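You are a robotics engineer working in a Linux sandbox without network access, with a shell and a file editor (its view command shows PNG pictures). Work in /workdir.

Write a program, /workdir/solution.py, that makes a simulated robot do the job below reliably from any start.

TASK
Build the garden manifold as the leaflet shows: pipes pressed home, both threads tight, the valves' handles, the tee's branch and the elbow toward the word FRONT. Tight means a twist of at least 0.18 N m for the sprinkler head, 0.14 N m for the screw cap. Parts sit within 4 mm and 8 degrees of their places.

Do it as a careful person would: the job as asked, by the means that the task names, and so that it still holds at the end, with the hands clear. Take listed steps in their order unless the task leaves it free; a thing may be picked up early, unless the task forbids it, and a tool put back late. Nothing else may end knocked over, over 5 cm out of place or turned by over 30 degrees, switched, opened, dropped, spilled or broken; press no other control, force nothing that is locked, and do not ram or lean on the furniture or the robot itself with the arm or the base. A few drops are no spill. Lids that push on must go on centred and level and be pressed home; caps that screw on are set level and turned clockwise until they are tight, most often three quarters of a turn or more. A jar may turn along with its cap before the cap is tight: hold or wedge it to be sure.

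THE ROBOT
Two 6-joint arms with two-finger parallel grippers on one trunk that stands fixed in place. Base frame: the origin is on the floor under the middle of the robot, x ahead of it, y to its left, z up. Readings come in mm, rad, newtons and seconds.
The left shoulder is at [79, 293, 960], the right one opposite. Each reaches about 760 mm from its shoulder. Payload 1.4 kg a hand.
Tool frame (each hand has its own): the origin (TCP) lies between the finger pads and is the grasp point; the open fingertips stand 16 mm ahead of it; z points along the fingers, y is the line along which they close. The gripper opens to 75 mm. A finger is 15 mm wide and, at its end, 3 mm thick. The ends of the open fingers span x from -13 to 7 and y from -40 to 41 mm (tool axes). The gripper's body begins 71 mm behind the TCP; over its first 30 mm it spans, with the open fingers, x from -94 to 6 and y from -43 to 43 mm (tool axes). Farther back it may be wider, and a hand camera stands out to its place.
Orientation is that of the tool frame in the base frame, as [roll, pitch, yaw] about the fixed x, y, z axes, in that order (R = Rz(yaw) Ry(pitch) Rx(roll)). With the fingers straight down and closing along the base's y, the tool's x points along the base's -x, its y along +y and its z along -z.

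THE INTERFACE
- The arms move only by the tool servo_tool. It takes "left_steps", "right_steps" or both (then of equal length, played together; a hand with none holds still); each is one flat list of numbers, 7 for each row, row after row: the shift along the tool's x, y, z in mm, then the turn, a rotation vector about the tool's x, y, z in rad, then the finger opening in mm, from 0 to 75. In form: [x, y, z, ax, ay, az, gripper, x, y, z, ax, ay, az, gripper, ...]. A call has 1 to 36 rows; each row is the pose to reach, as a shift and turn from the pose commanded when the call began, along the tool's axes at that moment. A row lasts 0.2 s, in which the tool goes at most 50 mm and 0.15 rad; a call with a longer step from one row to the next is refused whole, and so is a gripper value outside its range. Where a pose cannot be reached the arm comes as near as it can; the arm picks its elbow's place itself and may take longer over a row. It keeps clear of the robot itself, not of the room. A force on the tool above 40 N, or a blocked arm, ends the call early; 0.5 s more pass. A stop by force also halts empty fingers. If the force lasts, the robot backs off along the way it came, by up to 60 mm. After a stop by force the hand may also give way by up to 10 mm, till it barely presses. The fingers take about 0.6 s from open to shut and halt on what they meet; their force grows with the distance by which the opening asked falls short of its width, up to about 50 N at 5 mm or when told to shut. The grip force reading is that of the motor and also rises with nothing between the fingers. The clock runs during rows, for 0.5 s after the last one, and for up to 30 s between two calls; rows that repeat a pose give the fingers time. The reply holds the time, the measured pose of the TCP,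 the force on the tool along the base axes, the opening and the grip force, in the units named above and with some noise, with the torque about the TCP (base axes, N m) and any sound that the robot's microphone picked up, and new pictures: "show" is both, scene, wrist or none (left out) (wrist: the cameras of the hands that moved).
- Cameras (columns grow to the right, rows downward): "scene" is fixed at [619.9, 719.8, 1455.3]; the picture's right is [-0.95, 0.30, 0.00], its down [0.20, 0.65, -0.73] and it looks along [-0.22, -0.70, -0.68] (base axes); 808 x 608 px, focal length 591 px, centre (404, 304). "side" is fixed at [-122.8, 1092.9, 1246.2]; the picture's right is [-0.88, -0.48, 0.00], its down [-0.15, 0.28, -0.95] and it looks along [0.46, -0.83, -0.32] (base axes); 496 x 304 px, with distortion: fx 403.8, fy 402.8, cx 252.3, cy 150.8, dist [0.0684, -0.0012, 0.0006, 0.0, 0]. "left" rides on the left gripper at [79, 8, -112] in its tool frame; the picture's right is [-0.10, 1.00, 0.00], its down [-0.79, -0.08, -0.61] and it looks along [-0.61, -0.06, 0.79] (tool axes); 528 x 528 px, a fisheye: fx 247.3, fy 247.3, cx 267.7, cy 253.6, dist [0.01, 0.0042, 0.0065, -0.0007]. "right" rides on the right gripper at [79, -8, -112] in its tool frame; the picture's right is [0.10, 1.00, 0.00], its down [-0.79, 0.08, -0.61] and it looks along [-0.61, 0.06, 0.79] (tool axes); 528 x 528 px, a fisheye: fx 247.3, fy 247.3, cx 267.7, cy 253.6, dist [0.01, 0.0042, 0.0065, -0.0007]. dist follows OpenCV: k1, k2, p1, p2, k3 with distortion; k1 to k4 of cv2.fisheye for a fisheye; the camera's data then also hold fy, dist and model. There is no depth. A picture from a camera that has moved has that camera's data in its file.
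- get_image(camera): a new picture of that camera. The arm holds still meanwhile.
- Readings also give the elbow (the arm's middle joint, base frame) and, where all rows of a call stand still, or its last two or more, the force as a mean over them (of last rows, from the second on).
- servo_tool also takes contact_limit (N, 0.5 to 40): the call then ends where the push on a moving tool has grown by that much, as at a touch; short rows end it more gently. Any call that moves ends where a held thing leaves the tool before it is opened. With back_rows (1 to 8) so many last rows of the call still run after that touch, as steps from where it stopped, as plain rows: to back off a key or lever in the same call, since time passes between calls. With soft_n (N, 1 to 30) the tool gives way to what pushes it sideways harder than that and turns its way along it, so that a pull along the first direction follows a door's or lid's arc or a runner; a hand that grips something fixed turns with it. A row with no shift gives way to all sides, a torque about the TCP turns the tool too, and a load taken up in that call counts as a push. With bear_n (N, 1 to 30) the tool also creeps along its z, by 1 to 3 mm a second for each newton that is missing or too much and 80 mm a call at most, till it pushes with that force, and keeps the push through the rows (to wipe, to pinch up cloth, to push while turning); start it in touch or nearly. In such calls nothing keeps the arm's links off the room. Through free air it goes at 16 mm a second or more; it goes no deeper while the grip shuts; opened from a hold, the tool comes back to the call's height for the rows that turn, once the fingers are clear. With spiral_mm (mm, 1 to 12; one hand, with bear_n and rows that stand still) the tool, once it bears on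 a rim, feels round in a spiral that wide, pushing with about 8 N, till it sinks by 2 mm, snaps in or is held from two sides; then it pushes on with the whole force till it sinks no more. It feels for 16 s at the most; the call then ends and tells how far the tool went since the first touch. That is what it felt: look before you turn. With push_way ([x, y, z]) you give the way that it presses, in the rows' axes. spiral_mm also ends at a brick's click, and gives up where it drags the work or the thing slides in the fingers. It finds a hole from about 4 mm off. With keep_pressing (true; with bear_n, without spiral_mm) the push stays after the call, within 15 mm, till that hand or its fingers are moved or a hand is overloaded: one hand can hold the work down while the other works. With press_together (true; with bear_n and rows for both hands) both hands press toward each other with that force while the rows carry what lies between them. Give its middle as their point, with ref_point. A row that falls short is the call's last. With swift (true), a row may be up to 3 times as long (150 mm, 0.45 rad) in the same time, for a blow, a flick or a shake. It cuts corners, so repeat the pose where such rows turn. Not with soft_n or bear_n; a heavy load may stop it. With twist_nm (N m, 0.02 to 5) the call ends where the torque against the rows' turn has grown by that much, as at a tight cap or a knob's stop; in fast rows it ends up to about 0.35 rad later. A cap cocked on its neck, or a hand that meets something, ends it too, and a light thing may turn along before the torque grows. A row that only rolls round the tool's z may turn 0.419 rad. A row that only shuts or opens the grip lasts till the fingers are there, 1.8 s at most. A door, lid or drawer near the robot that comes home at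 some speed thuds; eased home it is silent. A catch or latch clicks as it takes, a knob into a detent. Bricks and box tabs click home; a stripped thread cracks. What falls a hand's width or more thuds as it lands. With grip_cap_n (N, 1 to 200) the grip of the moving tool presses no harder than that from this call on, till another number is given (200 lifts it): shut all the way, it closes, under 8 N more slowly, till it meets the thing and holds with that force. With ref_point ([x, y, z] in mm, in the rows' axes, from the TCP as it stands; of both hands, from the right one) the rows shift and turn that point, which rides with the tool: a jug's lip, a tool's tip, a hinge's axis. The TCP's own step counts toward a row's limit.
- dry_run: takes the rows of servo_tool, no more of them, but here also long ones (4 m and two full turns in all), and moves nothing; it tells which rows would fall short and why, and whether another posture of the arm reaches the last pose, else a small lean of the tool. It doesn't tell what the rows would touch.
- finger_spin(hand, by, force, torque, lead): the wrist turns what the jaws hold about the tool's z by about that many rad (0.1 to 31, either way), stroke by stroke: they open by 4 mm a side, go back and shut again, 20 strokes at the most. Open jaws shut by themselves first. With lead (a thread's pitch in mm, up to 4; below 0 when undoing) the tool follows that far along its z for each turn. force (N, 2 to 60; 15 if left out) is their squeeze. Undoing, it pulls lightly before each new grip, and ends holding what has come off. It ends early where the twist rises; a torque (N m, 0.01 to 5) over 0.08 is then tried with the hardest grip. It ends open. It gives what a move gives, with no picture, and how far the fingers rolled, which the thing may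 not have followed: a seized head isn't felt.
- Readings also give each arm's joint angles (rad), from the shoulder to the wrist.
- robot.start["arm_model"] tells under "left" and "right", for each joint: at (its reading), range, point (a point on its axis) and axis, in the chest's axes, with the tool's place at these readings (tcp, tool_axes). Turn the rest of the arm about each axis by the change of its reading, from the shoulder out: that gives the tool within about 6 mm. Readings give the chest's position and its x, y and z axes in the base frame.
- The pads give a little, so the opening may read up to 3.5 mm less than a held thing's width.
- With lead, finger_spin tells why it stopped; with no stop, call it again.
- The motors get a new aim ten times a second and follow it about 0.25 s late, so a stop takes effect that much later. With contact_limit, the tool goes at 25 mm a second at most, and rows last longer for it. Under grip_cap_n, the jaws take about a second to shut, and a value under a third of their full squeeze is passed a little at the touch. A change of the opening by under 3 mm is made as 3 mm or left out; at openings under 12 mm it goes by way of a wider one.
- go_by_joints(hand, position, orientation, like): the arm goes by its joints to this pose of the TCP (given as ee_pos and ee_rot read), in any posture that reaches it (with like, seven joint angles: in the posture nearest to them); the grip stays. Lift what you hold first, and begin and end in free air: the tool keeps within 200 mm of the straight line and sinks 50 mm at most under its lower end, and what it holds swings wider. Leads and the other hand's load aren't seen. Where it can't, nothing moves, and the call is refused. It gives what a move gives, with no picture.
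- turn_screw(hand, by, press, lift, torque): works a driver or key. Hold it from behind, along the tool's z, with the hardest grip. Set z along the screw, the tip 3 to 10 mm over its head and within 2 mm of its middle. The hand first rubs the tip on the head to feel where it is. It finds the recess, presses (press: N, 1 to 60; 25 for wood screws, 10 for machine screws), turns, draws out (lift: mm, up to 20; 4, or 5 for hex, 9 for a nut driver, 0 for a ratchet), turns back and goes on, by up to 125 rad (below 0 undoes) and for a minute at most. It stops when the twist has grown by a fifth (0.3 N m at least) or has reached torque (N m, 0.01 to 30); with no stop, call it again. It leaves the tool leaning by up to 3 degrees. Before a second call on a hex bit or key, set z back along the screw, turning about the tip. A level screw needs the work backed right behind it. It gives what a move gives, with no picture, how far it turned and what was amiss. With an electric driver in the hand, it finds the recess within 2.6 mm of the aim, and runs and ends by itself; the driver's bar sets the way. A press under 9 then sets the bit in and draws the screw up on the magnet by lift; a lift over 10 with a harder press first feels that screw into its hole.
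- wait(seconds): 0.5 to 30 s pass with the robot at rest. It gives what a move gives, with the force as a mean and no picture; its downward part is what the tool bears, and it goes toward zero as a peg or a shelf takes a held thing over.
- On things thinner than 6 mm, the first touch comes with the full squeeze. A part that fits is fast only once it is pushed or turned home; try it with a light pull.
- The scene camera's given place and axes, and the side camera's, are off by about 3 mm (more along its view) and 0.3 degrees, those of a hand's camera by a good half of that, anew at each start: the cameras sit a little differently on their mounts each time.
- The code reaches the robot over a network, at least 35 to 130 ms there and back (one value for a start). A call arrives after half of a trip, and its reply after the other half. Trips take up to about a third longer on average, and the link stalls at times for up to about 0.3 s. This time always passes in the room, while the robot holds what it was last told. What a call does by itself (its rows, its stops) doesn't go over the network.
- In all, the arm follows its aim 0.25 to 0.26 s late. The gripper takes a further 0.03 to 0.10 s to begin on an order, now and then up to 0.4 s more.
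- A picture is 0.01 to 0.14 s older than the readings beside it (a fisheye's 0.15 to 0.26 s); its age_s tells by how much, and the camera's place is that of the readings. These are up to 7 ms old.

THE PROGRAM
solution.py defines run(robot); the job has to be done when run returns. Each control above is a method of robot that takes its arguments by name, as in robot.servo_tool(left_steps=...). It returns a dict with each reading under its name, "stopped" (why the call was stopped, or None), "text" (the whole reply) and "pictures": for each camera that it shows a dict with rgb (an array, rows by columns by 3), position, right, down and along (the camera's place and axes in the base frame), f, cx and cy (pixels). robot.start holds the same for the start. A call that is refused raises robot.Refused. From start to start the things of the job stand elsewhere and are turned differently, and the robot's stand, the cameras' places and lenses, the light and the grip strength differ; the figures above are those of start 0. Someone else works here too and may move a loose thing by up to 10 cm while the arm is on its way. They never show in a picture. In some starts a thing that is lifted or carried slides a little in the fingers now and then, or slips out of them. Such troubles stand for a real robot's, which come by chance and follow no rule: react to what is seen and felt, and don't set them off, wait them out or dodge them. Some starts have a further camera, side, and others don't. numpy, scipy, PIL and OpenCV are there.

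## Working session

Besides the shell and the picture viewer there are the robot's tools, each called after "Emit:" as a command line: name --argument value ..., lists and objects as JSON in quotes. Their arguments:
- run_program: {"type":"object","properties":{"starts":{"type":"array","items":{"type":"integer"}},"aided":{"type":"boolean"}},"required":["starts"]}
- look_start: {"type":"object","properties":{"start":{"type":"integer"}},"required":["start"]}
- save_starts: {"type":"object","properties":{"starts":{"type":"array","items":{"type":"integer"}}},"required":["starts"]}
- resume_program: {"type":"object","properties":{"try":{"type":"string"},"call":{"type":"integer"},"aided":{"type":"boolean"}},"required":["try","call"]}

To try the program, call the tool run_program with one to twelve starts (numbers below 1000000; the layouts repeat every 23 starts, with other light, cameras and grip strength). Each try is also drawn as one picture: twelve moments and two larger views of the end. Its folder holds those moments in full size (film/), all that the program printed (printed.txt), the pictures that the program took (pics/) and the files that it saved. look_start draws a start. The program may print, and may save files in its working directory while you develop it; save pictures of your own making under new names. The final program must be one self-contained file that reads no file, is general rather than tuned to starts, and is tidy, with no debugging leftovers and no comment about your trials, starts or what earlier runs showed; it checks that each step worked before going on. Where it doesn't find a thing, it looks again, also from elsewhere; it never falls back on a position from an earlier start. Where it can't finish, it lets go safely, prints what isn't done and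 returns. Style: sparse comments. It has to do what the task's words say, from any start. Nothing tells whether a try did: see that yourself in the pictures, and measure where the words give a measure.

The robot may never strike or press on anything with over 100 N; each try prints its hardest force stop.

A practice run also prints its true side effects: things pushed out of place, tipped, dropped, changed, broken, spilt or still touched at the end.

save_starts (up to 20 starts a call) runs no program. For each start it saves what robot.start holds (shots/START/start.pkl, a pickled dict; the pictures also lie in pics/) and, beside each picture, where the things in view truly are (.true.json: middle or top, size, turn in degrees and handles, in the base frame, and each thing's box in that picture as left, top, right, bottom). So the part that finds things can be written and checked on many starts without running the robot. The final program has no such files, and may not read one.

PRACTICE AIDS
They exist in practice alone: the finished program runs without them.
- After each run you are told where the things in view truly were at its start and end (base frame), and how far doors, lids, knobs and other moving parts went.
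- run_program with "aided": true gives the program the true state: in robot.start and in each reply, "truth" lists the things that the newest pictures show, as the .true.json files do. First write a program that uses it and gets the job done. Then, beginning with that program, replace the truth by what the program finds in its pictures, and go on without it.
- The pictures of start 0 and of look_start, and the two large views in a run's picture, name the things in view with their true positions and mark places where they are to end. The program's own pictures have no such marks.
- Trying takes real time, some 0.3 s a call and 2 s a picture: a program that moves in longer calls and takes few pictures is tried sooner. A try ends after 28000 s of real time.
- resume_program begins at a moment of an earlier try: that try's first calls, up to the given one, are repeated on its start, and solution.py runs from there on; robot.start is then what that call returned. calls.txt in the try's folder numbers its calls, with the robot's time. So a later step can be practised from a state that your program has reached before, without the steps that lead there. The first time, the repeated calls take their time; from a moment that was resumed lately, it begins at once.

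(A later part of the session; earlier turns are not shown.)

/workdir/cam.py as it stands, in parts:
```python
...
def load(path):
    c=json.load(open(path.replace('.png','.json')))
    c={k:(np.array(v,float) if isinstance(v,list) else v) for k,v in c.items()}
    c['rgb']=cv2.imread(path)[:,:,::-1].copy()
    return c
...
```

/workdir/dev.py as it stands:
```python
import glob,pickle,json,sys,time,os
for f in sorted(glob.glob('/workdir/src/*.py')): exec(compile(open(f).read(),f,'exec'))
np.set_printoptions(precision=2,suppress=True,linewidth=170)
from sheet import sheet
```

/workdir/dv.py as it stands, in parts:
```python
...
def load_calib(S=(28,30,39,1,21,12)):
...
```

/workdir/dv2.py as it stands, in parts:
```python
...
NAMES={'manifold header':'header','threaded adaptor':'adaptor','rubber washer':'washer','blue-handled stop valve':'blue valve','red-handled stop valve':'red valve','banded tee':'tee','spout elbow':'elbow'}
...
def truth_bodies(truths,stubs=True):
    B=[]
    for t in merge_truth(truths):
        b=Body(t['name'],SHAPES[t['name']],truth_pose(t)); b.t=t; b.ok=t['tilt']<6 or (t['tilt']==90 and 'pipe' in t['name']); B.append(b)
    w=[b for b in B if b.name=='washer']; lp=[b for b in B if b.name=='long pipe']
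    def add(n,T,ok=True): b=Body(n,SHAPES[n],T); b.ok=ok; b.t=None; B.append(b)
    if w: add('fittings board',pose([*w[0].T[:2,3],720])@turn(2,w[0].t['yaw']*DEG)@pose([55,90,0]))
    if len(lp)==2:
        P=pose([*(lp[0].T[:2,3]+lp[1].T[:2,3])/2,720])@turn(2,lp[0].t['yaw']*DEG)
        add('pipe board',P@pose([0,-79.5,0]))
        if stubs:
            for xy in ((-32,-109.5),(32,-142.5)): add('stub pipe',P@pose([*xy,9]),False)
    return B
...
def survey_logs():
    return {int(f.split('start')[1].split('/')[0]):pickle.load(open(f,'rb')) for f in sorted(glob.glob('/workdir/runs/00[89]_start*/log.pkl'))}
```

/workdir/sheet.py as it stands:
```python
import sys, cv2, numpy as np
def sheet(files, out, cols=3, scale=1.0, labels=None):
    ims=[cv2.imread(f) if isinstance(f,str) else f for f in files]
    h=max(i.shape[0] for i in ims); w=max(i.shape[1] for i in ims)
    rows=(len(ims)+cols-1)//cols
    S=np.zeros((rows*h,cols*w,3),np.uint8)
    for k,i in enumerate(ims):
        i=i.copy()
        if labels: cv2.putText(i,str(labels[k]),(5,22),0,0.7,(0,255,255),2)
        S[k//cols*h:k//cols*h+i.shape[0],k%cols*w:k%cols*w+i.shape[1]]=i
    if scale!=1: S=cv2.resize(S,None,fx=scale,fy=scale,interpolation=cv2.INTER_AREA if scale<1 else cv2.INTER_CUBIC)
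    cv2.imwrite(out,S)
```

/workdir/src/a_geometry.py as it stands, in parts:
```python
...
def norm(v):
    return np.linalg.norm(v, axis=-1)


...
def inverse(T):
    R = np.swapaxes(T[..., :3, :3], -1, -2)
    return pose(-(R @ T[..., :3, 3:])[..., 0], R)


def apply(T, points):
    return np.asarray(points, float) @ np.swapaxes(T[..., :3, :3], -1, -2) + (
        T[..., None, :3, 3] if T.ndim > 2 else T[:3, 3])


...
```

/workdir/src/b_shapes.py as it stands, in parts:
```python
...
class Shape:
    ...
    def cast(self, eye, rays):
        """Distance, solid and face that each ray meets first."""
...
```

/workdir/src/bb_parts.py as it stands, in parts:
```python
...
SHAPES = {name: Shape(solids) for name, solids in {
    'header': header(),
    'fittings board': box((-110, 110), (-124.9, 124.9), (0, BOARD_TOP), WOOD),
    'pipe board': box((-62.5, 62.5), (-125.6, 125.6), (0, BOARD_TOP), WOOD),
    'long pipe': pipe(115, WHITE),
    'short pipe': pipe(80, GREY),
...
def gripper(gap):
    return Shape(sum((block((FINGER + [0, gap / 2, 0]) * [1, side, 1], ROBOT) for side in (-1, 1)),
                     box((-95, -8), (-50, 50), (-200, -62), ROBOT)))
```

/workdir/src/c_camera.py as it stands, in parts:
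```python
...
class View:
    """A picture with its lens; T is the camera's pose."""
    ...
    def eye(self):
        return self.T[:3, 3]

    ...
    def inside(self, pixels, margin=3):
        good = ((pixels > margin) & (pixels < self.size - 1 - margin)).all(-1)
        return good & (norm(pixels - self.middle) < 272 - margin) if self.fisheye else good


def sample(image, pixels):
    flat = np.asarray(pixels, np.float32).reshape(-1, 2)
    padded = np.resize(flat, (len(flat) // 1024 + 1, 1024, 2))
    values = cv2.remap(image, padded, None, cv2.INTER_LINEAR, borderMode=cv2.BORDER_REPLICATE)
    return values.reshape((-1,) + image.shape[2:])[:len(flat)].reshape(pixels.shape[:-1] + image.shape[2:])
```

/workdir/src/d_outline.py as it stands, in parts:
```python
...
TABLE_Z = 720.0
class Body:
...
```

View /workdir/v/a.png

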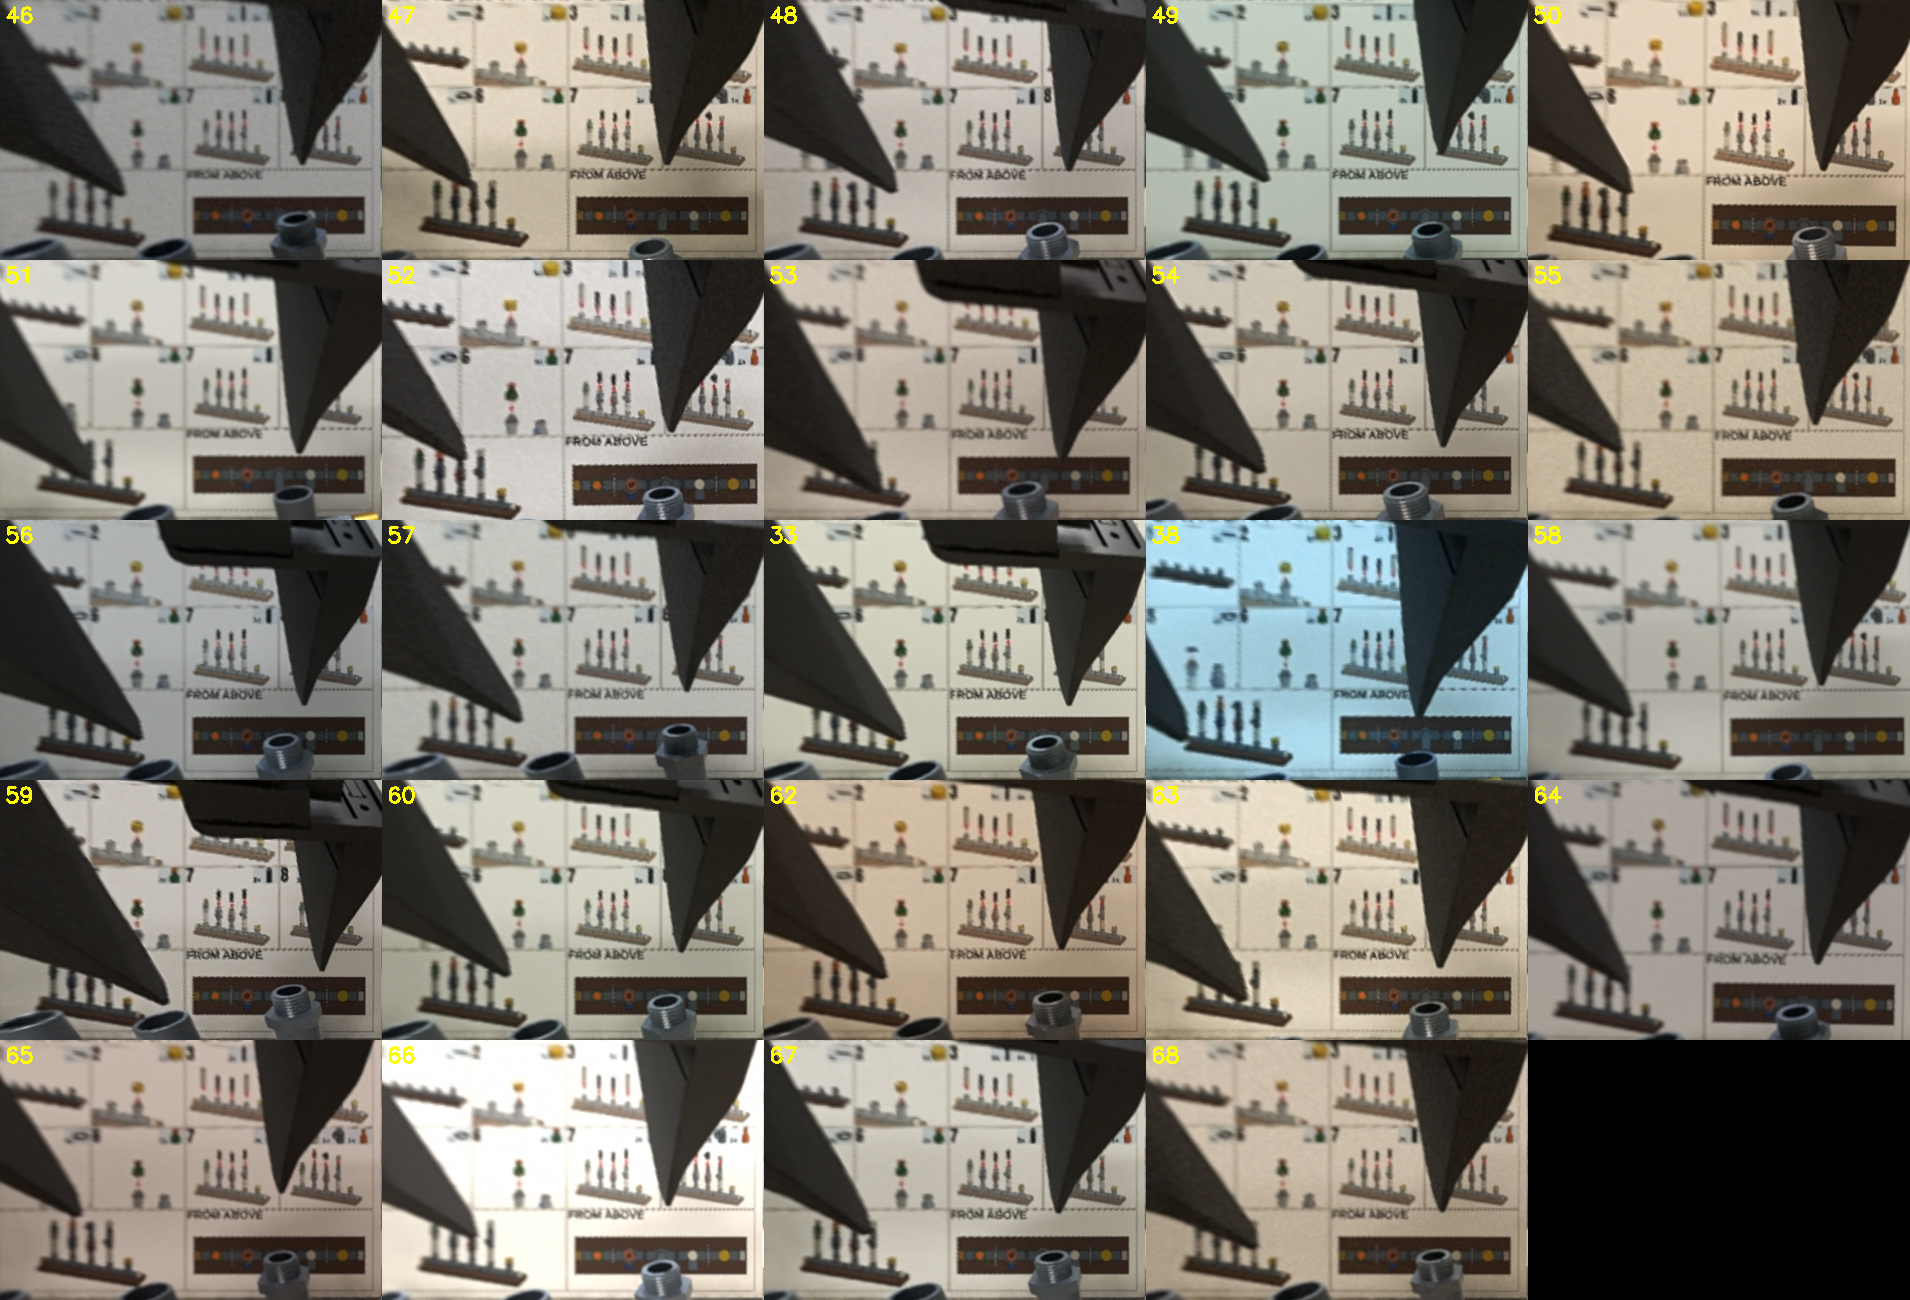

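```bash
cd /workdir
sed -i 's/pose(\[55,90,0\])/pose([54.55,88.15,0])/; s/pose(\[0,-79.5,0\])/pose([0,-77.5,0])/' dv2.py
cat > src/cc_colour.py <<'E'


# ---------------------------------------------------------------- colours

def table_white(view):
    """Colour of the lit table top, by which all other colours are judged."""
    grid = np.stack(np.meshgrid(np.arange(20, 510, 3.0), np.arange(10, 300, 3.0)), -1).reshape(-1, 2)
    rays = view.rays(grid)
    x, y, _ = (view.eye + rays * (TABLE_Z - view.eye[2]) / np.minimum(rays[:, 2:], -0.1)).T
    colours = sample(view.rgb, grid[view.inside(grid) & (x > 250) & (x < 620) & (np.abs(y) < 600)])
    light = colours.mean(1)
    table = colours[light > 0.72 * np.percentile(light, 90)]
    unclipped = table[table.max(1) <= max(245, np.percentile(table.max(1), 15))]
    tint = np.median(unclipped / unclipped.mean(1, keepdims=True), 0)
    return tint * np.percentile(table.mean(1), 70)


def hues(rgb, white):
    r, g, b = np.moveaxis(np.log(rgb / white + 0.06), -1, 0)
    return np.stack([(r + g + b) / 3, r - g, b - g], -1)
E
cat > col1.py <<'E'
from dv2 import *
import dv
R=pickle.load(open('reg.pkl','rb')); items=[]
for s,L in survey_logs().items():
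    B=truth_bodies([l['truth'] for l in L]); W={l['hand']:table_white(View(l['pic'])) for l in L[:2]}
    for i,l in enumerate(L):
        if R[s,i][2]<.6: continue
        v=View(l['pic']); v.T=R[s,i][0]; items.append((s,v,B,Body('g',gripper(75),R[s,i][1]),W[l['hand']]))
views,BS=dv.load_calib(); W={}
for v in views:
    W.setdefault((v.s,v.h),table_white(v))
    for b in v.B: b.name=NAMES.get(b.name,b.name); b.name={'fboard':'fittings board','pboard':'pipe board'}.get(b.name,b.name); b.shape=SHAPES[b.name]
    if v.i%2: items.append((v.s,v,v.B,Body('g',gripper(75),v.true),W[v.s,v.h]))
g=np.stack(np.meshgrid(np.arange(2,526,2),np.arange(2,320,2)),-1).astype(float); out=[]; rng=np.random.default_rng(0)
for s,v,B,G,white in items:
    rays=v.rays(g.reshape(-1,2)); d,ow,su,m=cast(B+[G],v.eye,rays)
    P=v.eye+rays*np.minimum(d,1e4)[:,None]; w=[b for b in B if b.name=='washer'][0].T[:3,3]
    tab=(ow==-1)&(P[:,0]>w[0]-50)&(P[:,0]<w[0]+215)&(P[:,1]>w[1]-200)&(P[:,1]<w[1]+680)
    m[tab]=TABLE; m[(d>380)]=UNKNOWN
    for k,b in enumerate(B):
        if not b.ok:
            to=b.centre-v.eye; m[rays@to>np.sqrt(to@to-(b.shape.radius+3)**2)]=UNKNOWN
        if b.name=='washer': m[(ow==k)&(norm((P-b.centre)[:,:2])<11)]=UNKNOWN
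        if b.name=='pipe board' and s>=33 and s!=39: m[(ow==k)&(apply(inverse(b.T),P)[:,1]<0)]=UNKNOWN
    m[(ow==len(B))&(su<32)]=UNKNOWN
    m=m.reshape(g.shape[:2]).astype(np.uint8); good=(cv2.erode(m,np.ones((3,3)))==cv2.dilate(m,np.ones((3,3))))&v.inside(g)&(m!=UNKNOWN)
    f=hues(sample(cv2.GaussianBlur(v.rgb,(0,0),.8),g[good]),white); m=m[good]
    k=np.concatenate([rng.permutation(np.flatnonzero(m==c))[:120] for c in range(16)])
    out.append(np.c_[f[k],m[k],np.full(len(k),s)])
X=np.concatenate(out); np.save('colours.npy',X); print(np.bincount(X[:,3].astype(int)))
COL={TABLE:(200,220,230),WOOD:(60,130,200),PLANK:(40,50,120),GREY:(150,130,120),BLACK:(70,70,70),WHITE:(255,255,255),YELLOW:(0,230,230),ORANGE:(0,110,255),GREEN:(0,170,0),RED:(0,0,220),BLUE:(255,60,0),BRASS:(0,150,150),HOLE:(150,0,150),ROBOT:(200,200,0)}
ims=[np.zeros((600,600,3),np.uint8) for _ in range(3)]
for x in X[rng.permutation(len(X))[:90000]]:
    for im,(u,w) in zip(ims,((x[1]*270+220,400+x[2]*220),(x[1]*270+220,30-x[0]*200+40),(x[2]*250+400,70-x[0]*200))):
        if 0<=u<600 and 0<=w<600: im[int(w),int(u)]=COL[int(x[3])]
sheet(ims,'v/a.png',3,1)
E
python col1.py
```

```text
[43967 41057 38047 44653 12588 32763  6446 15860  7151 11222 11589 11917 36914     0 48000]
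```

View /workdir/v/a.png

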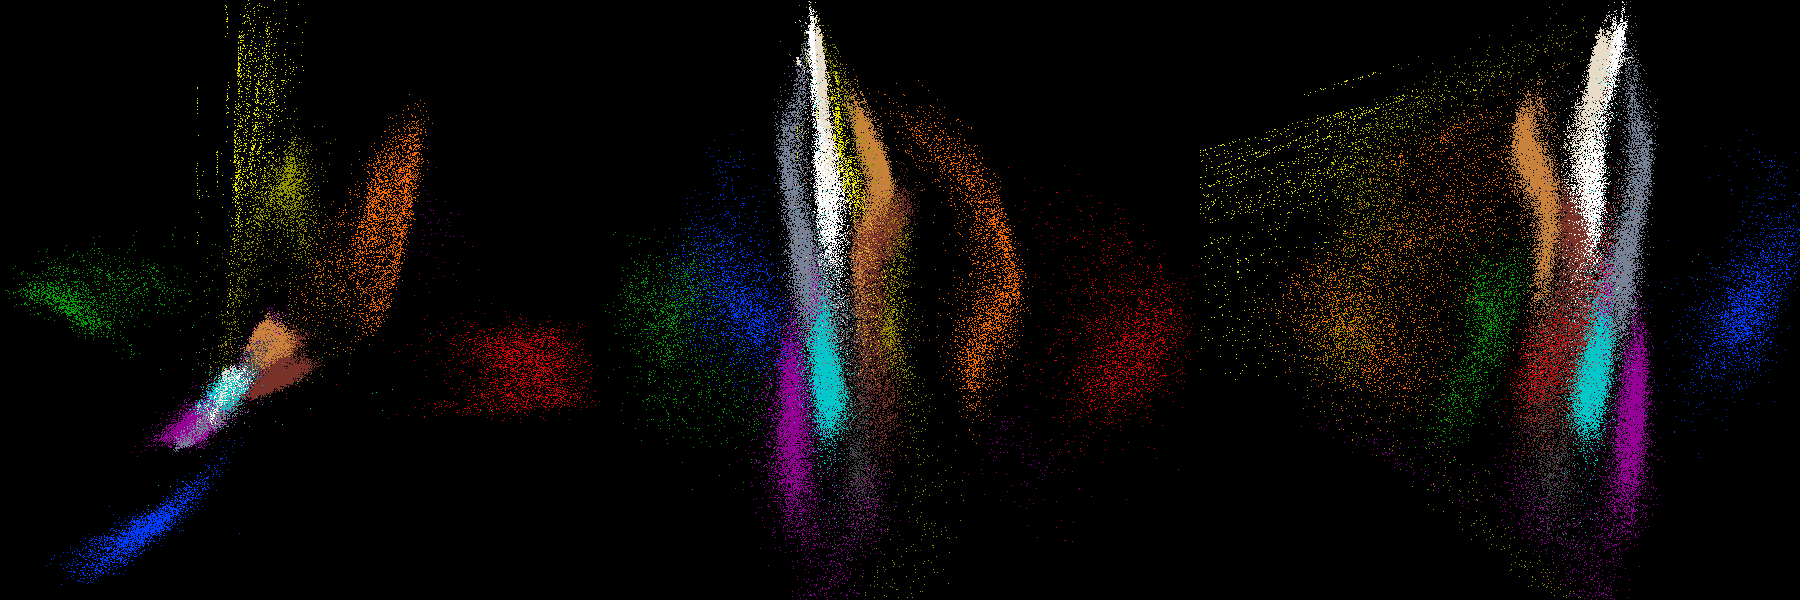

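```bash
cd /workdir && ls && wc -l src/*.py
```

```text
D.json
D1.json
armfit.py
calib.pkl
calib.py
calib1.pkl
cam.py
col1.py
colours.npy
colours.pkl
dev.py
dv.py
dv2.py
exp_common.py
kin.py
leaf.py
mk.sh
models_dev.py
pics
reg.pkl
reg.py
runs
sheet.py
shots
solution.py
src
start0
t1.py
t2.py
v
x_fric.py
x_survey.py
zoom.py
   71 src/a_geometry.py
  120 src/b_shapes.py
   71 src/bb_parts.py
   54 src/c_camera.py
   20 src/cc_colour.py
   73 src/d_outline.py
   54 src/e_kinematics.py
  463 total
```

```bash
cd /workdir && cat src/a_geometry.py src/b_shapes.py src/bb_parts.py
```

```text
import cv2
import numpy as np
from scipy.spatial import ConvexHull
from scipy.spatial.transform import Rotation

UP = np.array([0.0, 0.0, 1.0])
DEG = np.pi / 180


# ---------------------------------------------------------------- rigid poses (4 x 4, mm)

def unit(v):
    v = np.asarray(v, float)
    return v / np.maximum(np.linalg.norm(v, axis=-1, keepdims=True), 1e-12)


def norm(v):
    return np.linalg.norm(v, axis=-1)


def dot(a, b):
    return np.einsum('...i,...i->...', a, b)


def wrap(angle):
    return (angle + np.pi) % (2 * np.pi) - np.pi


def pose(shift=(0, 0, 0), rotation=np.eye(3)):
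    shift, rotation = np.asarray(shift, float), np.asarray(rotation, float)
    T = np.zeros(np.broadcast_shapes(shift.shape[:-1], rotation.shape[:-2]) + (4, 4))
    T[..., :3, :3], T[..., :3, 3], T[..., 3, 3] = rotation, shift, 1
    return T


def turn(axis, angle):
    """Pose turned about axis 0, 1 or 2; angle may be an array."""
    angle = np.asarray(angle, float)
    T = np.zeros(angle.shape + (4, 4)) + np.eye(4)
    i, j = (axis + 1) % 3, (axis + 2) % 3
    T[..., i, i] = T[..., j, j] = np.cos(angle)
    T[..., j, i], T[..., i, j] = np.sin(angle), -np.sin(angle)
    return T


def inverse(T):
    R = np.swapaxes(T[..., :3, :3], -1, -2)
    return pose(-(R @ T[..., :3, 3:])[..., 0], R)


def apply(T, points):
    return np.asarray(points, float) @ np.swapaxes(T[..., :3, :3], -1, -2) + (
        T[..., None, :3, 3] if T.ndim > 2 else T[:3, 3])


def nudged(T, step):
    """T shifted by step[:3] and turned about its own origin by step[3:], in base axes."""
    return pose(T[:3, 3] + step[:3], Rotation.from_rotvec(step[3:]).as_matrix() @ T[:3, :3])


def offset(T, start):
    """The step that nudges start into T."""
    return np.r_[T[:3, 3] - start[:3, 3], Rotation.from_matrix(T[:3, :3] @ start[:3, :3].T).as_rotvec()]


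def shifted(T, shift):
    return pose(T[..., :3, 3] + shift, T[..., :3, :3])


def angle_between(a, b):
    return np.arccos(np.clip(dot(unit(a), unit(b)), -1, 1))


# ---------------------------------------------------------------- shapes

(TABLE, WOOD, PLANK, GREY, BLACK, WHITE, YELLOW, ORANGE, GREEN, RED, BLUE, BRASS, HOLE, STEEL, ROBOT,
 UNKNOWN) = range(16)


def lathe(sections, origin=(0, 0, 0), axis=UP, bores=(0, 0)):
    """Cones on one axis, each (from, to, radius, radius, material); bores show as dark discs on the ends."""
    origin, axis = np.array(origin, float), np.array(axis, float)
    ends = (sections[0][0], sections[-1][1])
    discs = [(z - 0.03, z + 0.03, r, r, HOLE) for z, r in zip(ends, bores) if r]
    return [('cone', origin + a * axis, origin + b * axis, ra, rb, material)
            for a, b, ra, rb, material in list(sections) + discs]


def block(corners, material):
    return [('block', np.array(corners, float), material)]


def box(xs, ys, zs, material):
    return block([(x, y, z) for x in xs for y in ys for z in zs], material)


def hexagon(zs, radius, material, x=0.0):
    return block([(x + radius * np.sin(k * np.pi / 3), radius * np.cos(k * np.pi / 3), z)
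                  for k in range(6) for z in zs], material)


class Shape:
    """A union of cones and convex blocks, which can be ray-cast and outlined."""

    def __init__(self, solids):
        cones = [s[1:] for s in solids if s[0] == 'cone']
        blocks = [s[1:] for s in solids if s[0] == 'block']
        self.a, b = (np.array([c[k] for c in cones]).reshape(-1, 3) for k in (0, 1))
        self.ra, self.rb = (np.array([c[k] for c in cones], float) for k in (2, 3))
        self.axis, self.length = unit(b - self.a), norm(b - self.a)
        self.side = unit(np.cross(self.axis, [0.48, 0.6, 0.64]))
        self.material = np.array([s[-1] for s in cones + blocks])
        centres = list((self.a + b) / 2)
        radii = list(np.hypot(self.length / 2, np.maximum(self.ra, self.rb)))
        self.planes, edges = np.zeros((len(blocks), 20, 4)) + [0, 0, 1, 1e5], []
        for k, (corners, _) in enumerate(blocks):
            hull = ConvexHull(corners)
            self.planes[k, :len(hull.equations)] = hull.equations * [1, 1, 1, -1]
            edges += [corners[list(pair)] for pair in sorted(
                tuple(np.intersect1d(hull.simplices[i], hull.simplices[j]))
                for i, near in enumerate(hull.neighbors) for j in near
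                if i < j and hull.equations[i, :3] @ hull.equations[j, :3] < 0.9999)]
            centres.append(corners.mean(0))
            radii.append(norm(corners - centres[-1]).max())
        self.edges = np.array(edges).reshape(-1, 2, 3)
        self.centres, self.radii = np.array(centres), np.array(radii)
        self.points = self.lines(None, 2.5)[0]
        self.centre = (self.points.min(0) + self.points.max(0)) / 2
        self.radius = norm(self.points - self.centre).max()

    def cast(self, eye, rays):
        """Distance, solid and face that each ray meets first."""
        distance, solid, face = np.full(len(rays), np.inf), np.full(len(rays), -1), np.zeros(len(rays), int)
        to = self.centres - eye
        reach = dot(to, to) - (self.radii + 0.1) ** 2
        ray, hit = np.nonzero(rays @ to.T > np.where(reach > 0, np.sqrt(np.abs(reach)), -np.inf))
        cone = hit < len(self.a)
        t, f = np.empty(len(ray)), np.empty(len(ray), int)
        with np.errstate(all='ignore'):
            t[cone], f[cone] = self.cast_cones(eye, rays[ray[cone]], hit[cone])
            planes = self.planes[hit[~cone] - len(self.a)]
            slope = dot(planes[..., :3], rays[ray[~cone], None]) + 1e-12
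            cross = (planes[..., 3] - planes[..., :3] @ eye) / slope
            enter, leave = np.where(slope < 0, cross, -np.inf), np.where(slope > 0, cross, np.inf).min(1)
            t[~cone] = np.where((enter.max(1) < leave) & (enter.max(1) > 0), enter.max(1), np.inf)
            f[~cone] = enter.argmax(1) + 3
        order = np.argsort(-t)[np.count_nonzero(np.isinf(t)):]
        distance[ray[order]], solid[ray[order]], face[ray[order]] = t[order], hit[order], f[order]
        return distance, solid, face

    def cast_cones(self, eye, d, k):
        o, u, ra, rb, length = eye - self.a[k], self.axis[k], self.ra[k], self.rb[k], self.length[k]
        oz, dz, od, oo, slope = dot(o, u), dot(d, u), dot(o, d), dot(o, o), (rb - ra) / length
        r0 = ra + slope * oz
        a, b, c = 1 - dz * dz * (1 + slope * slope), od - oz * dz - slope * dz * r0, oo - oz * oz - r0 * r0
        t = (-b - np.sqrt(b * b - a * c)) / a
        z = oz + t * dz
        options = [np.where((z >= 0) & (z <= length) & (t > 0), t, np.inf)]
        for z, r in ((0, ra), (length, rb)):
            t = (z - oz) / dz
            options.append(np.where((oo + 2 * t * od + t * t - z * z <= r * r) & (t > 0), t, np.inf))
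        return np.min(options, 0), np.argmin(options, 0)

    def lines(self, eye, spacing):
        """Points and tangents on all rims and edges, and on the cones' flanks as seen from eye."""
        def spread(lengths):
            counts = np.round(lengths / spacing).astype(int)
            index = np.repeat(np.arange(len(counts)), counts)
            return index, ((np.arange(counts.sum()) - (np.cumsum(counts) - counts)[index] + 0.5)
                           / counts[index])[:, None]

        other, b = np.cross(self.axis, self.side), self.a + self.axis * self.length[:, None]
        points, tangents, segments = [], [], [self.edges]
        for centre, r, share in ((self.a, self.ra, 1.0), (b, self.rb, 1.0)):
            k, s = spread(2 * np.pi * r * share)
            cos, sin = np.cos(2 * np.pi * s), np.sin(2 * np.pi * s)
            points.append(centre[k] + r[k, None] * (cos * self.side[k] + sin * other[k]))
            tangents.append(cos * other[k] - sin * self.side[k])
        if eye is not None:
            o = eye - self.a
            oz = dot(o, self.axis)
            out = o - oz[:, None] * self.axis
            cos = (self.ra + (self.rb - self.ra) / self.length * oz) / np.maximum(norm(out), 1e-6)
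            seen, out = np.abs(cos) < 1, unit(out)
            for sign in (-1, 1):
                way = cos[:, None] * out + sign * np.sqrt(np.abs(1 - cos ** 2))[:, None] * np.cross(self.axis, out)
                segments.append(np.stack([self.a + self.ra[:, None] * way, b + self.rb[:, None] * way], 1)[seen])
        start, end = np.concatenate(segments).transpose(1, 0, 2)
        k, s = spread(norm(end - start))
        return (np.concatenate(points + [start[k] + s * (end - start)[k]]),
                np.concatenate(tangents + [unit(end - start)[k]]))


# ---------------------------------------------------------------- the kit (z along a part, front at -y)

PIPE, FITTING, BORE = 10.8, 13.35, 11.3
FRONT = (0, -1, 0)
OUTLETS = (-170.0, -85.0, 0.0, 85.0, 170.0)
SOCKET_TOP, BOARD_TOP = 73.0, 8.5


def pipe(length, material):
    return lathe([(0, length, PIPE, PIPE, material)], bores=(9.1, 9.1))


def valve(handle):
    return (lathe([(0, 12.4, FITTING, FITTING, GREY), (12.4, 25.8, 19.7, 19.7, BLACK), (25.8, 52, 18.5, 18.5, GREY),
                   (52, 58, 18.5, FITTING, GREY), (58, 78, FITTING, FITTING, GREY)], bores=(BORE, BORE))
            + lathe([(15, 23.8, 9, 9, GREY), (23.8, 34.9, 10.3, 10.3, handle)], (0, 0, 42.3), FRONT)
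            + box((-4, 4), (-34.8, -27.7), (15.5, 69.1), handle))


def elbow():
    solids = (lathe([(0, 26, FITTING, FITTING, GREY)], bores=(BORE, 0))
              + lathe([(14, 39.8, FITTING, FITTING, GREY)], (0, 0, 40), FRONT, (0, BORE)))
    for a in np.radians([15, 45, 75]):
        solids += lathe([(-7, 7, 13.15, 13.15, GREY)], (0, 14 * np.cos(a) - 14, 26 + 14 * np.sin(a)),
                        (0, -np.sin(a), np.cos(a)))
    return solids


def header():
    tees = [(x - 38.7, x + 38.7, FITTING, FITTING, GREY) for x in OUTLETS]
    solids = box((-230, 230), (-49.7, 49.7), (0, 17.3), PLANK) + lathe(
        [(-229.1, -210.2, 13, 13, BRASS), (-210.2, 211, PIPE, PIPE, GREY)] + tees
        + [(211, 226, FITTING, FITTING, WHITE)], (0, 0, 33.3), (1, 0, 0))
    for x in OUTLETS[:4]:
        solids += lathe([(33.3, SOCKET_TOP, FITTING, FITTING, GREY)], (x, 0, 0), bores=(0, BORE))
    return (solids + hexagon((73, 81.3), 16.5, GREY, OUTLETS[4])
            + lathe([(33.3, 73, FITTING, FITTING, GREY), (81.3, 93.1, 9.9, 9.9, GREY)], (OUTLETS[4], 0, 0), bores=(0, 7)))


SHAPES = {name: Shape(solids) for name, solids in {
    'header': header(),
    'fittings board': box((-110, 110), (-124.9, 124.9), (0, BOARD_TOP), WOOD),
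    'pipe board': box((-62.5, 62.5), (-125.6, 125.6), (0, BOARD_TOP), WOOD),
    'long pipe': pipe(115, WHITE),
    'short pipe': pipe(80, GREY),
    'stub pipe': pipe(62, BLACK),
    'blue valve': valve(BLUE),
    'red valve': valve(RED),
    'tee': (lathe([(0, 10.1, 13.5, 13.5, BLACK), (10.1, 78, FITTING, FITTING, GREY)], bores=(BORE, BORE))
            + lathe([(0, 39.6, FITTING, FITTING, GREY)], (0, 0, 39.4), FRONT, (0, BORE))),
    'elbow': elbow(),
    'adaptor': (lathe([(0, 23.4, FITTING, FITTING, GREY), (32.7, 46.4, 9.8, 9.8, GREY)], bores=(BORE, 7))
                + hexagon((23.4, 32.7), 17.9, GREY)),
    'hose tail': lathe([(0, 27, FITTING, FITTING, ORANGE), (27, 30.6, FITTING, 7.1, ORANGE),
                        (30.6, 55, 7.1, 7.1, ORANGE)], bores=(BORE, 5)),
    'sprinkler head': lathe([(0, 17.3, 15.9, 15.9, GREEN), (17.3, 22.3, 15.9, 9, GREEN), (22.3, 30.3, 9, 9, GREEN),
                             (30.3, 41.5, 6, 6, ORANGE), (41.5, 42, 11, 11, ORANGE), (42, 45, 11, 1, ORANGE)],
                            bores=(10, 0)),
    'screw cap': lathe([(0, 17.6, 15.6, 15.6, YELLOW), (17.6, 19, 15.6, 13, YELLOW)], bores=(10, 0)),
    'stop end': lathe([(0, 25.6, FITTING, FITTING, WHITE), (25.6, 29.5, FITTING, 1, WHITE)], bores=(BORE, 0)),
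    'washer': lathe([(0, 3, 15.6, 15.6, BLACK)]),
}.items()}
FINGER = np.array([(6.4, 0, 14.7), (-5.6, 0, 15.3), (-23.4, 0, -6.9), (-44.7, 0, -46.7), (15, 0, -68),
                   (5.2, 2.2, 16.1), (3.5, 25.2, -49.9), (15.1, 17, -65.7), (-46.5, 8.7, -50)])


def gripper(gap):
    return Shape(sum((block((FINGER + [0, gap / 2, 0]) * [1, side, 1], ROBOT) for side in (-1, 1)),
                     box((-95, -8), (-50, 50), (-200, -62), ROBOT)))
```

```bash
cd /workdir && cat src/c_camera.py src/cc_colour.py src/d_outline.py src/e_kinematics.py dev.py mk.sh
```

```text
# ---------------------------------------------------------------- cameras

class View:
    """A picture with its lens; T is the camera's pose."""

    def __init__(self, picture):
        axes = np.column_stack([picture[k] for k in ('right', 'down', 'along')])
        self.T = pose(picture['position'], Rotation.from_matrix(axes).as_matrix())
        self.focal = np.array([picture['f'], picture.get('fy', picture['f'])])
        self.middle = np.array([picture['cx'], picture['cy']])
        self.fisheye = picture.get('model') == 'fisheye'
        self.dist = np.array(picture.get('dist', np.zeros(5)), float)
        self.rgb = np.asarray(picture['rgb'], np.float32)
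        self.size = np.array(self.rgb.shape[1::-1])

    @property
    def eye(self):
        return self.T[:3, 3]

    def project(self, points, T=None):
        p = apply(inverse(self.T if T is None else T), points)
        xy, z, k = p[..., :2], p[..., 2:], self.dist
        if self.fisheye:
            r = norm(xy)[..., None] + 1e-9
            angle = np.arctan2(r, z)
            a = np.minimum(angle, 1.3) ** 2
            xy = xy / r * angle * (1 + a * (k[0] + a * (k[1] + a * (k[2] + a * k[3]))))
        else:
            xy = xy / np.maximum(z, 1e-3)
            a = np.minimum(dot(xy, xy), 1.0)[..., None]
            xy = xy * (1 + a * (k[0] + a * k[1]))
        return xy * self.focal + self.middle

    def rays(self, pixels):
        xy, k = (np.asarray(pixels, float) - self.middle) / self.focal, self.dist
        bent = r = norm(xy)[..., None] + 1e-9
        for _ in range(4):
            a = np.minimum(r, 1.3) ** 2
            r = bent / (1 + a * (k[0] + a * (k[1] + self.fisheye * a * (k[2] + a * k[3]))))
        angle = r if self.fisheye else np.arctan(r)
        return np.concatenate([xy / bent * np.sin(angle), np.cos(angle)], -1) @ self.T[:3, :3].T

    def inside(self, pixels, margin=3):
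        good = ((pixels > margin) & (pixels < self.size - 1 - margin)).all(-1)
        return good & (norm(pixels - self.middle) < 272 - margin) if self.fisheye else good


def sample(image, pixels):
    flat = np.asarray(pixels, np.float32).reshape(-1, 2)
    padded = np.resize(flat, (len(flat) // 1024 + 1, 1024, 2))
    values = cv2.remap(image, padded, None, cv2.INTER_LINEAR, borderMode=cv2.BORDER_REPLICATE)
    return values.reshape((-1,) + image.shape[2:])[:len(flat)].reshape(pixels.shape[:-1] + image.shape[2:])


# ---------------------------------------------------------------- colours

def table_white(view):
    """Colour of the lit table top, by which all other colours are judged."""
    grid = np.stack(np.meshgrid(np.arange(20, 510, 3.0), np.arange(10, 300, 3.0)), -1).reshape(-1, 2)
    rays = view.rays(grid)
    x, y, _ = (view.eye + rays * (TABLE_Z - view.eye[2]) / np.minimum(rays[:, 2:], -0.1)).T
    colours = sample(view.rgb, grid[view.inside(grid) & (x > 250) & (x < 620) & (np.abs(y) < 600)])
    light = colours.mean(1)
    table = colours[light > 0.72 * np.percentile(light, 90)]
    unclipped = table[table.max(1) <= max(245, np.percentile(table.max(1), 15))]
    tint = np.median(unclipped / unclipped.mean(1, keepdims=True), 0)
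    return tint * np.percentile(table.mean(1), 70)


def hues(rgb, white):
    r, g, b = np.moveaxis(np.log(rgb / white + 0.06), -1, 0)
    return np.stack([(r + g + b) / 3, r - g, b - g], -1)


# ---------------------------------------------------------------- outlines of known things in a picture

TABLE_Z = 720.0


class Body:
    def __init__(self, name, shape, T):
        self.name, self.shape, self.T = name, shape, T

    @property
    def centre(self):
        return apply(self.T, self.shape.centre)


def cast(bodies, eye, rays):
    """Distance, body, surface and material that each ray meets first; the table is body -1."""
    distance = np.where(rays[:, 2] < -0.02, (TABLE_Z - eye[2]) / np.minimum(rays[:, 2], -0.02), np.inf)
    owner, surface, material = np.full(len(rays), -1), np.zeros(len(rays), int), np.full(len(rays), UNKNOWN)
    for k, body in enumerate(bodies):
        to = body.centre - eye
        reach = to @ to - body.shape.radius ** 2 - 1
        near = np.flatnonzero(rays @ to > np.sqrt(reach)) if reach > 0 else np.arange(len(rays))
        if len(near):
            R = body.T[:3, :3]
            t, solid, face = body.shape.cast((eye - body.T[:3, 3]) @ R, rays[near] @ R)
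            first = t < distance[near]
            near, solid = near[first], solid[first]
            distance[near], owner[near], surface[near] = t[first], k, solid * 32 + face[first]
            material[near] = body.shape.material[solid]
    return distance, owner, surface, material


class Outline:
    """Visible edge points of some bodies among all; normals point from the body's surface outward."""

    def __init__(self, view, bodies, among, step=3.0):
        eye, rows = view.eye, [np.zeros((0, 9))]
        for body in bodies:
            distance = max(norm(body.centre - eye) - body.shape.radius / 2, 90.0)
            spacing = float(np.clip(step * distance / view.focal[0], 1.0, 6.0)) * (1 + (body.shape.radius > 100))
            local, tangents = body.shape.lines(apply(inverse(body.T), eye), spacing)
            rows.append(np.c_[local, tangents @ body.T[:3, :3].T, np.full(len(local), among.index(body)),
                              np.arange(len(local)), np.full(len(local), spacing)])
        rows = np.concatenate(rows)
        self.among, self.local, self.owner = among, rows[:, :3], rows[:, 6].astype(int)
        self.index, self.spacing = rows[:, 7].astype(int), rows[:, 8]
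        points = self.points()
        self.pixels = view.project(points)
        along = view.project(points + 0.05 * rows[:, 3:6]) - self.pixels
        self.length = np.minimum(norm(along) / 0.05 * self.spacing, 8.0)
        self.normals = unit(along) @ [[0, 1], [-1, 0]]
        self.keep(view.inside(self.pixels))
        depth = norm(self.points() - eye)
        sides = self.pixels + np.array([-0.4, 0.4, -2.2, 2.2])[:, None, None] * self.normals
        distance, owner, _, material = (a.reshape(4, -1) for a in cast(among, eye, view.rays(sides.reshape(-1, 2))))
        gap = np.where(owner[:2] == self.owner, np.abs(distance[:2] - depth), np.inf)
        own, every = gap.argmin(0), np.arange(len(depth))
        self.normals *= (1 - 2 * own)[:, None]
        self.inner, self.outer = material[own, every], material[1 - own, every]
        slack = 1.5 + 0.3 * np.sqrt(depth)
        self.keep((gap.min(0) < slack) & (distance[:2].min(0) > depth - slack) & (self.inner != self.outer)
                  & (material[:2] == material[2:]).all(0) & ((self.outer != ROBOT) | (self.inner == ROBOT)))

    def keep(self, chosen):
        for name, value in vars(self).items():
            if isinstance(value, np.ndarray):
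                setattr(self, name, value[chosen])

    def points(self):
        T = np.array([body.T for body in self.among])[self.owner]
        return (T[:, :3, :3] @ self.local[..., None])[..., 0] + T[:, :3, 3]


# ---------------------------------------------------------------- the arms' geometry

SIDES = {'left': 1.0, 'right': -1.0}
JOINT_LOW = np.array([-2.5, -1.536, 0.30, -1.536, -1.536, -2.059])
JOINT_HIGH = np.array([2.5, 2.059, 3.054, 1.536, 1.536, 2.059])
UPPER_ARM, FOREARM, FOREARM_BEND = 264.0, np.hypot(245, 60), np.arctan2(60, 245)
JOINT_AXES = (2, 1, 1, 1, 0, 2)
FINGERS_DOWN = turn(1, np.pi)
WRIST_TO_TOOL = pose([-44, 0, -166.3]) @ FINGERS_DOWN


def shoulder(hand):
    return np.array([60.0, 300 * SIDES[hand], 960.0])


def links(hand, q):
    """Frames of the six joints and of the tool."""
    q = np.asarray(q, float) + [0, 0, 0, -np.pi, 0, 0]
    steps = (shoulder(hand), (20, 0, 0), (0, 0, UPPER_ARM), (-60, 0, 245), (0, 0, -74), (0, 0, 0))
    frames = [np.eye(4)]
    for k in range(6):
        frames.append(frames[-1] @ pose(steps[k]) @ turn(JOINT_AXES[k], q[..., k]))
    return frames[1:] + [frames[-1] @ WRIST_TO_TOOL]


def solve_joints(hand, T):
    """Joint angles for tool poses, and how far each pose is inside the arm's limits (rad)."""
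    wrist = T @ inverse(WRIST_TO_TOOL)
    x, y, z = np.moveaxis(wrist[..., :3, 3] - shoulder(hand), -1, 0)
    bearing = np.arctan2(y, x)
    M = turn(2, -bearing) @ wrist
    pitch = np.arctan2(M[..., 0, 2], M[..., 2, 2])
    r, z = np.hypot(x, y) - 20 + 74 * np.sin(pitch), z + 74 * np.cos(pitch)
    cos = (r * r + z * z - UPPER_ARM ** 2 - FOREARM ** 2) / (2 * UPPER_ARM * FOREARM)
    bend = np.arccos(np.clip(cos, -1, 1))
    lean = np.arctan2(r, z) - np.arctan2(FOREARM * np.sin(bend), UPPER_ARM + FOREARM * np.cos(bend))
    q = np.stack([bearing, lean, bend + FOREARM_BEND, pitch + np.pi - lean - bend - FOREARM_BEND,
                  np.arcsin(np.clip(-M[..., 1, 2], -1, 1)), np.arctan2(M[..., 1, 0], M[..., 1, 1])], -1)
    margin = np.minimum(q - JOINT_LOW, JOINT_HIGH - q).min(-1)
    return q, np.minimum(margin, np.where(cos < 1, bend - 0.2, 0.8 - cos))


def jacobian(hand, q):
    """Shift of the TCP and turn of the tool for each joint's turn."""
    frames = links(hand, q)
    axes = np.array([frame[:3, k] for frame, k in zip(frames, JOINT_AXES)])
    return np.c_[np.cross(axes, frames[6][:3, 3] - np.array(frames)[:6, :3, 3]), axes].T


def leaning(heading, tilt):
    """Tool pointing down, its fingers raised by tilt toward the heading."""
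    return turn(2, heading) @ turn(1, -np.asarray(tilt)) @ FINGERS_DOWN
import glob,pickle,json,sys,time,os
for f in sorted(glob.glob('/workdir/src/*.py')): exec(compile(open(f).read(),f,'exec'))
np.set_printoptions(precision=2,suppress=True,linewidth=170)
from sheet import sheet
#!/bin/bash
# mk.sh experiment.py : solution.py = src + experiment
cat src/*.py > solution.py; for f in "$@"; do echo >> solution.py; echo >> solution.py; cat $f >> solution.py; done
python -c "import ast;ast.parse(open('solution.py').read())"
```

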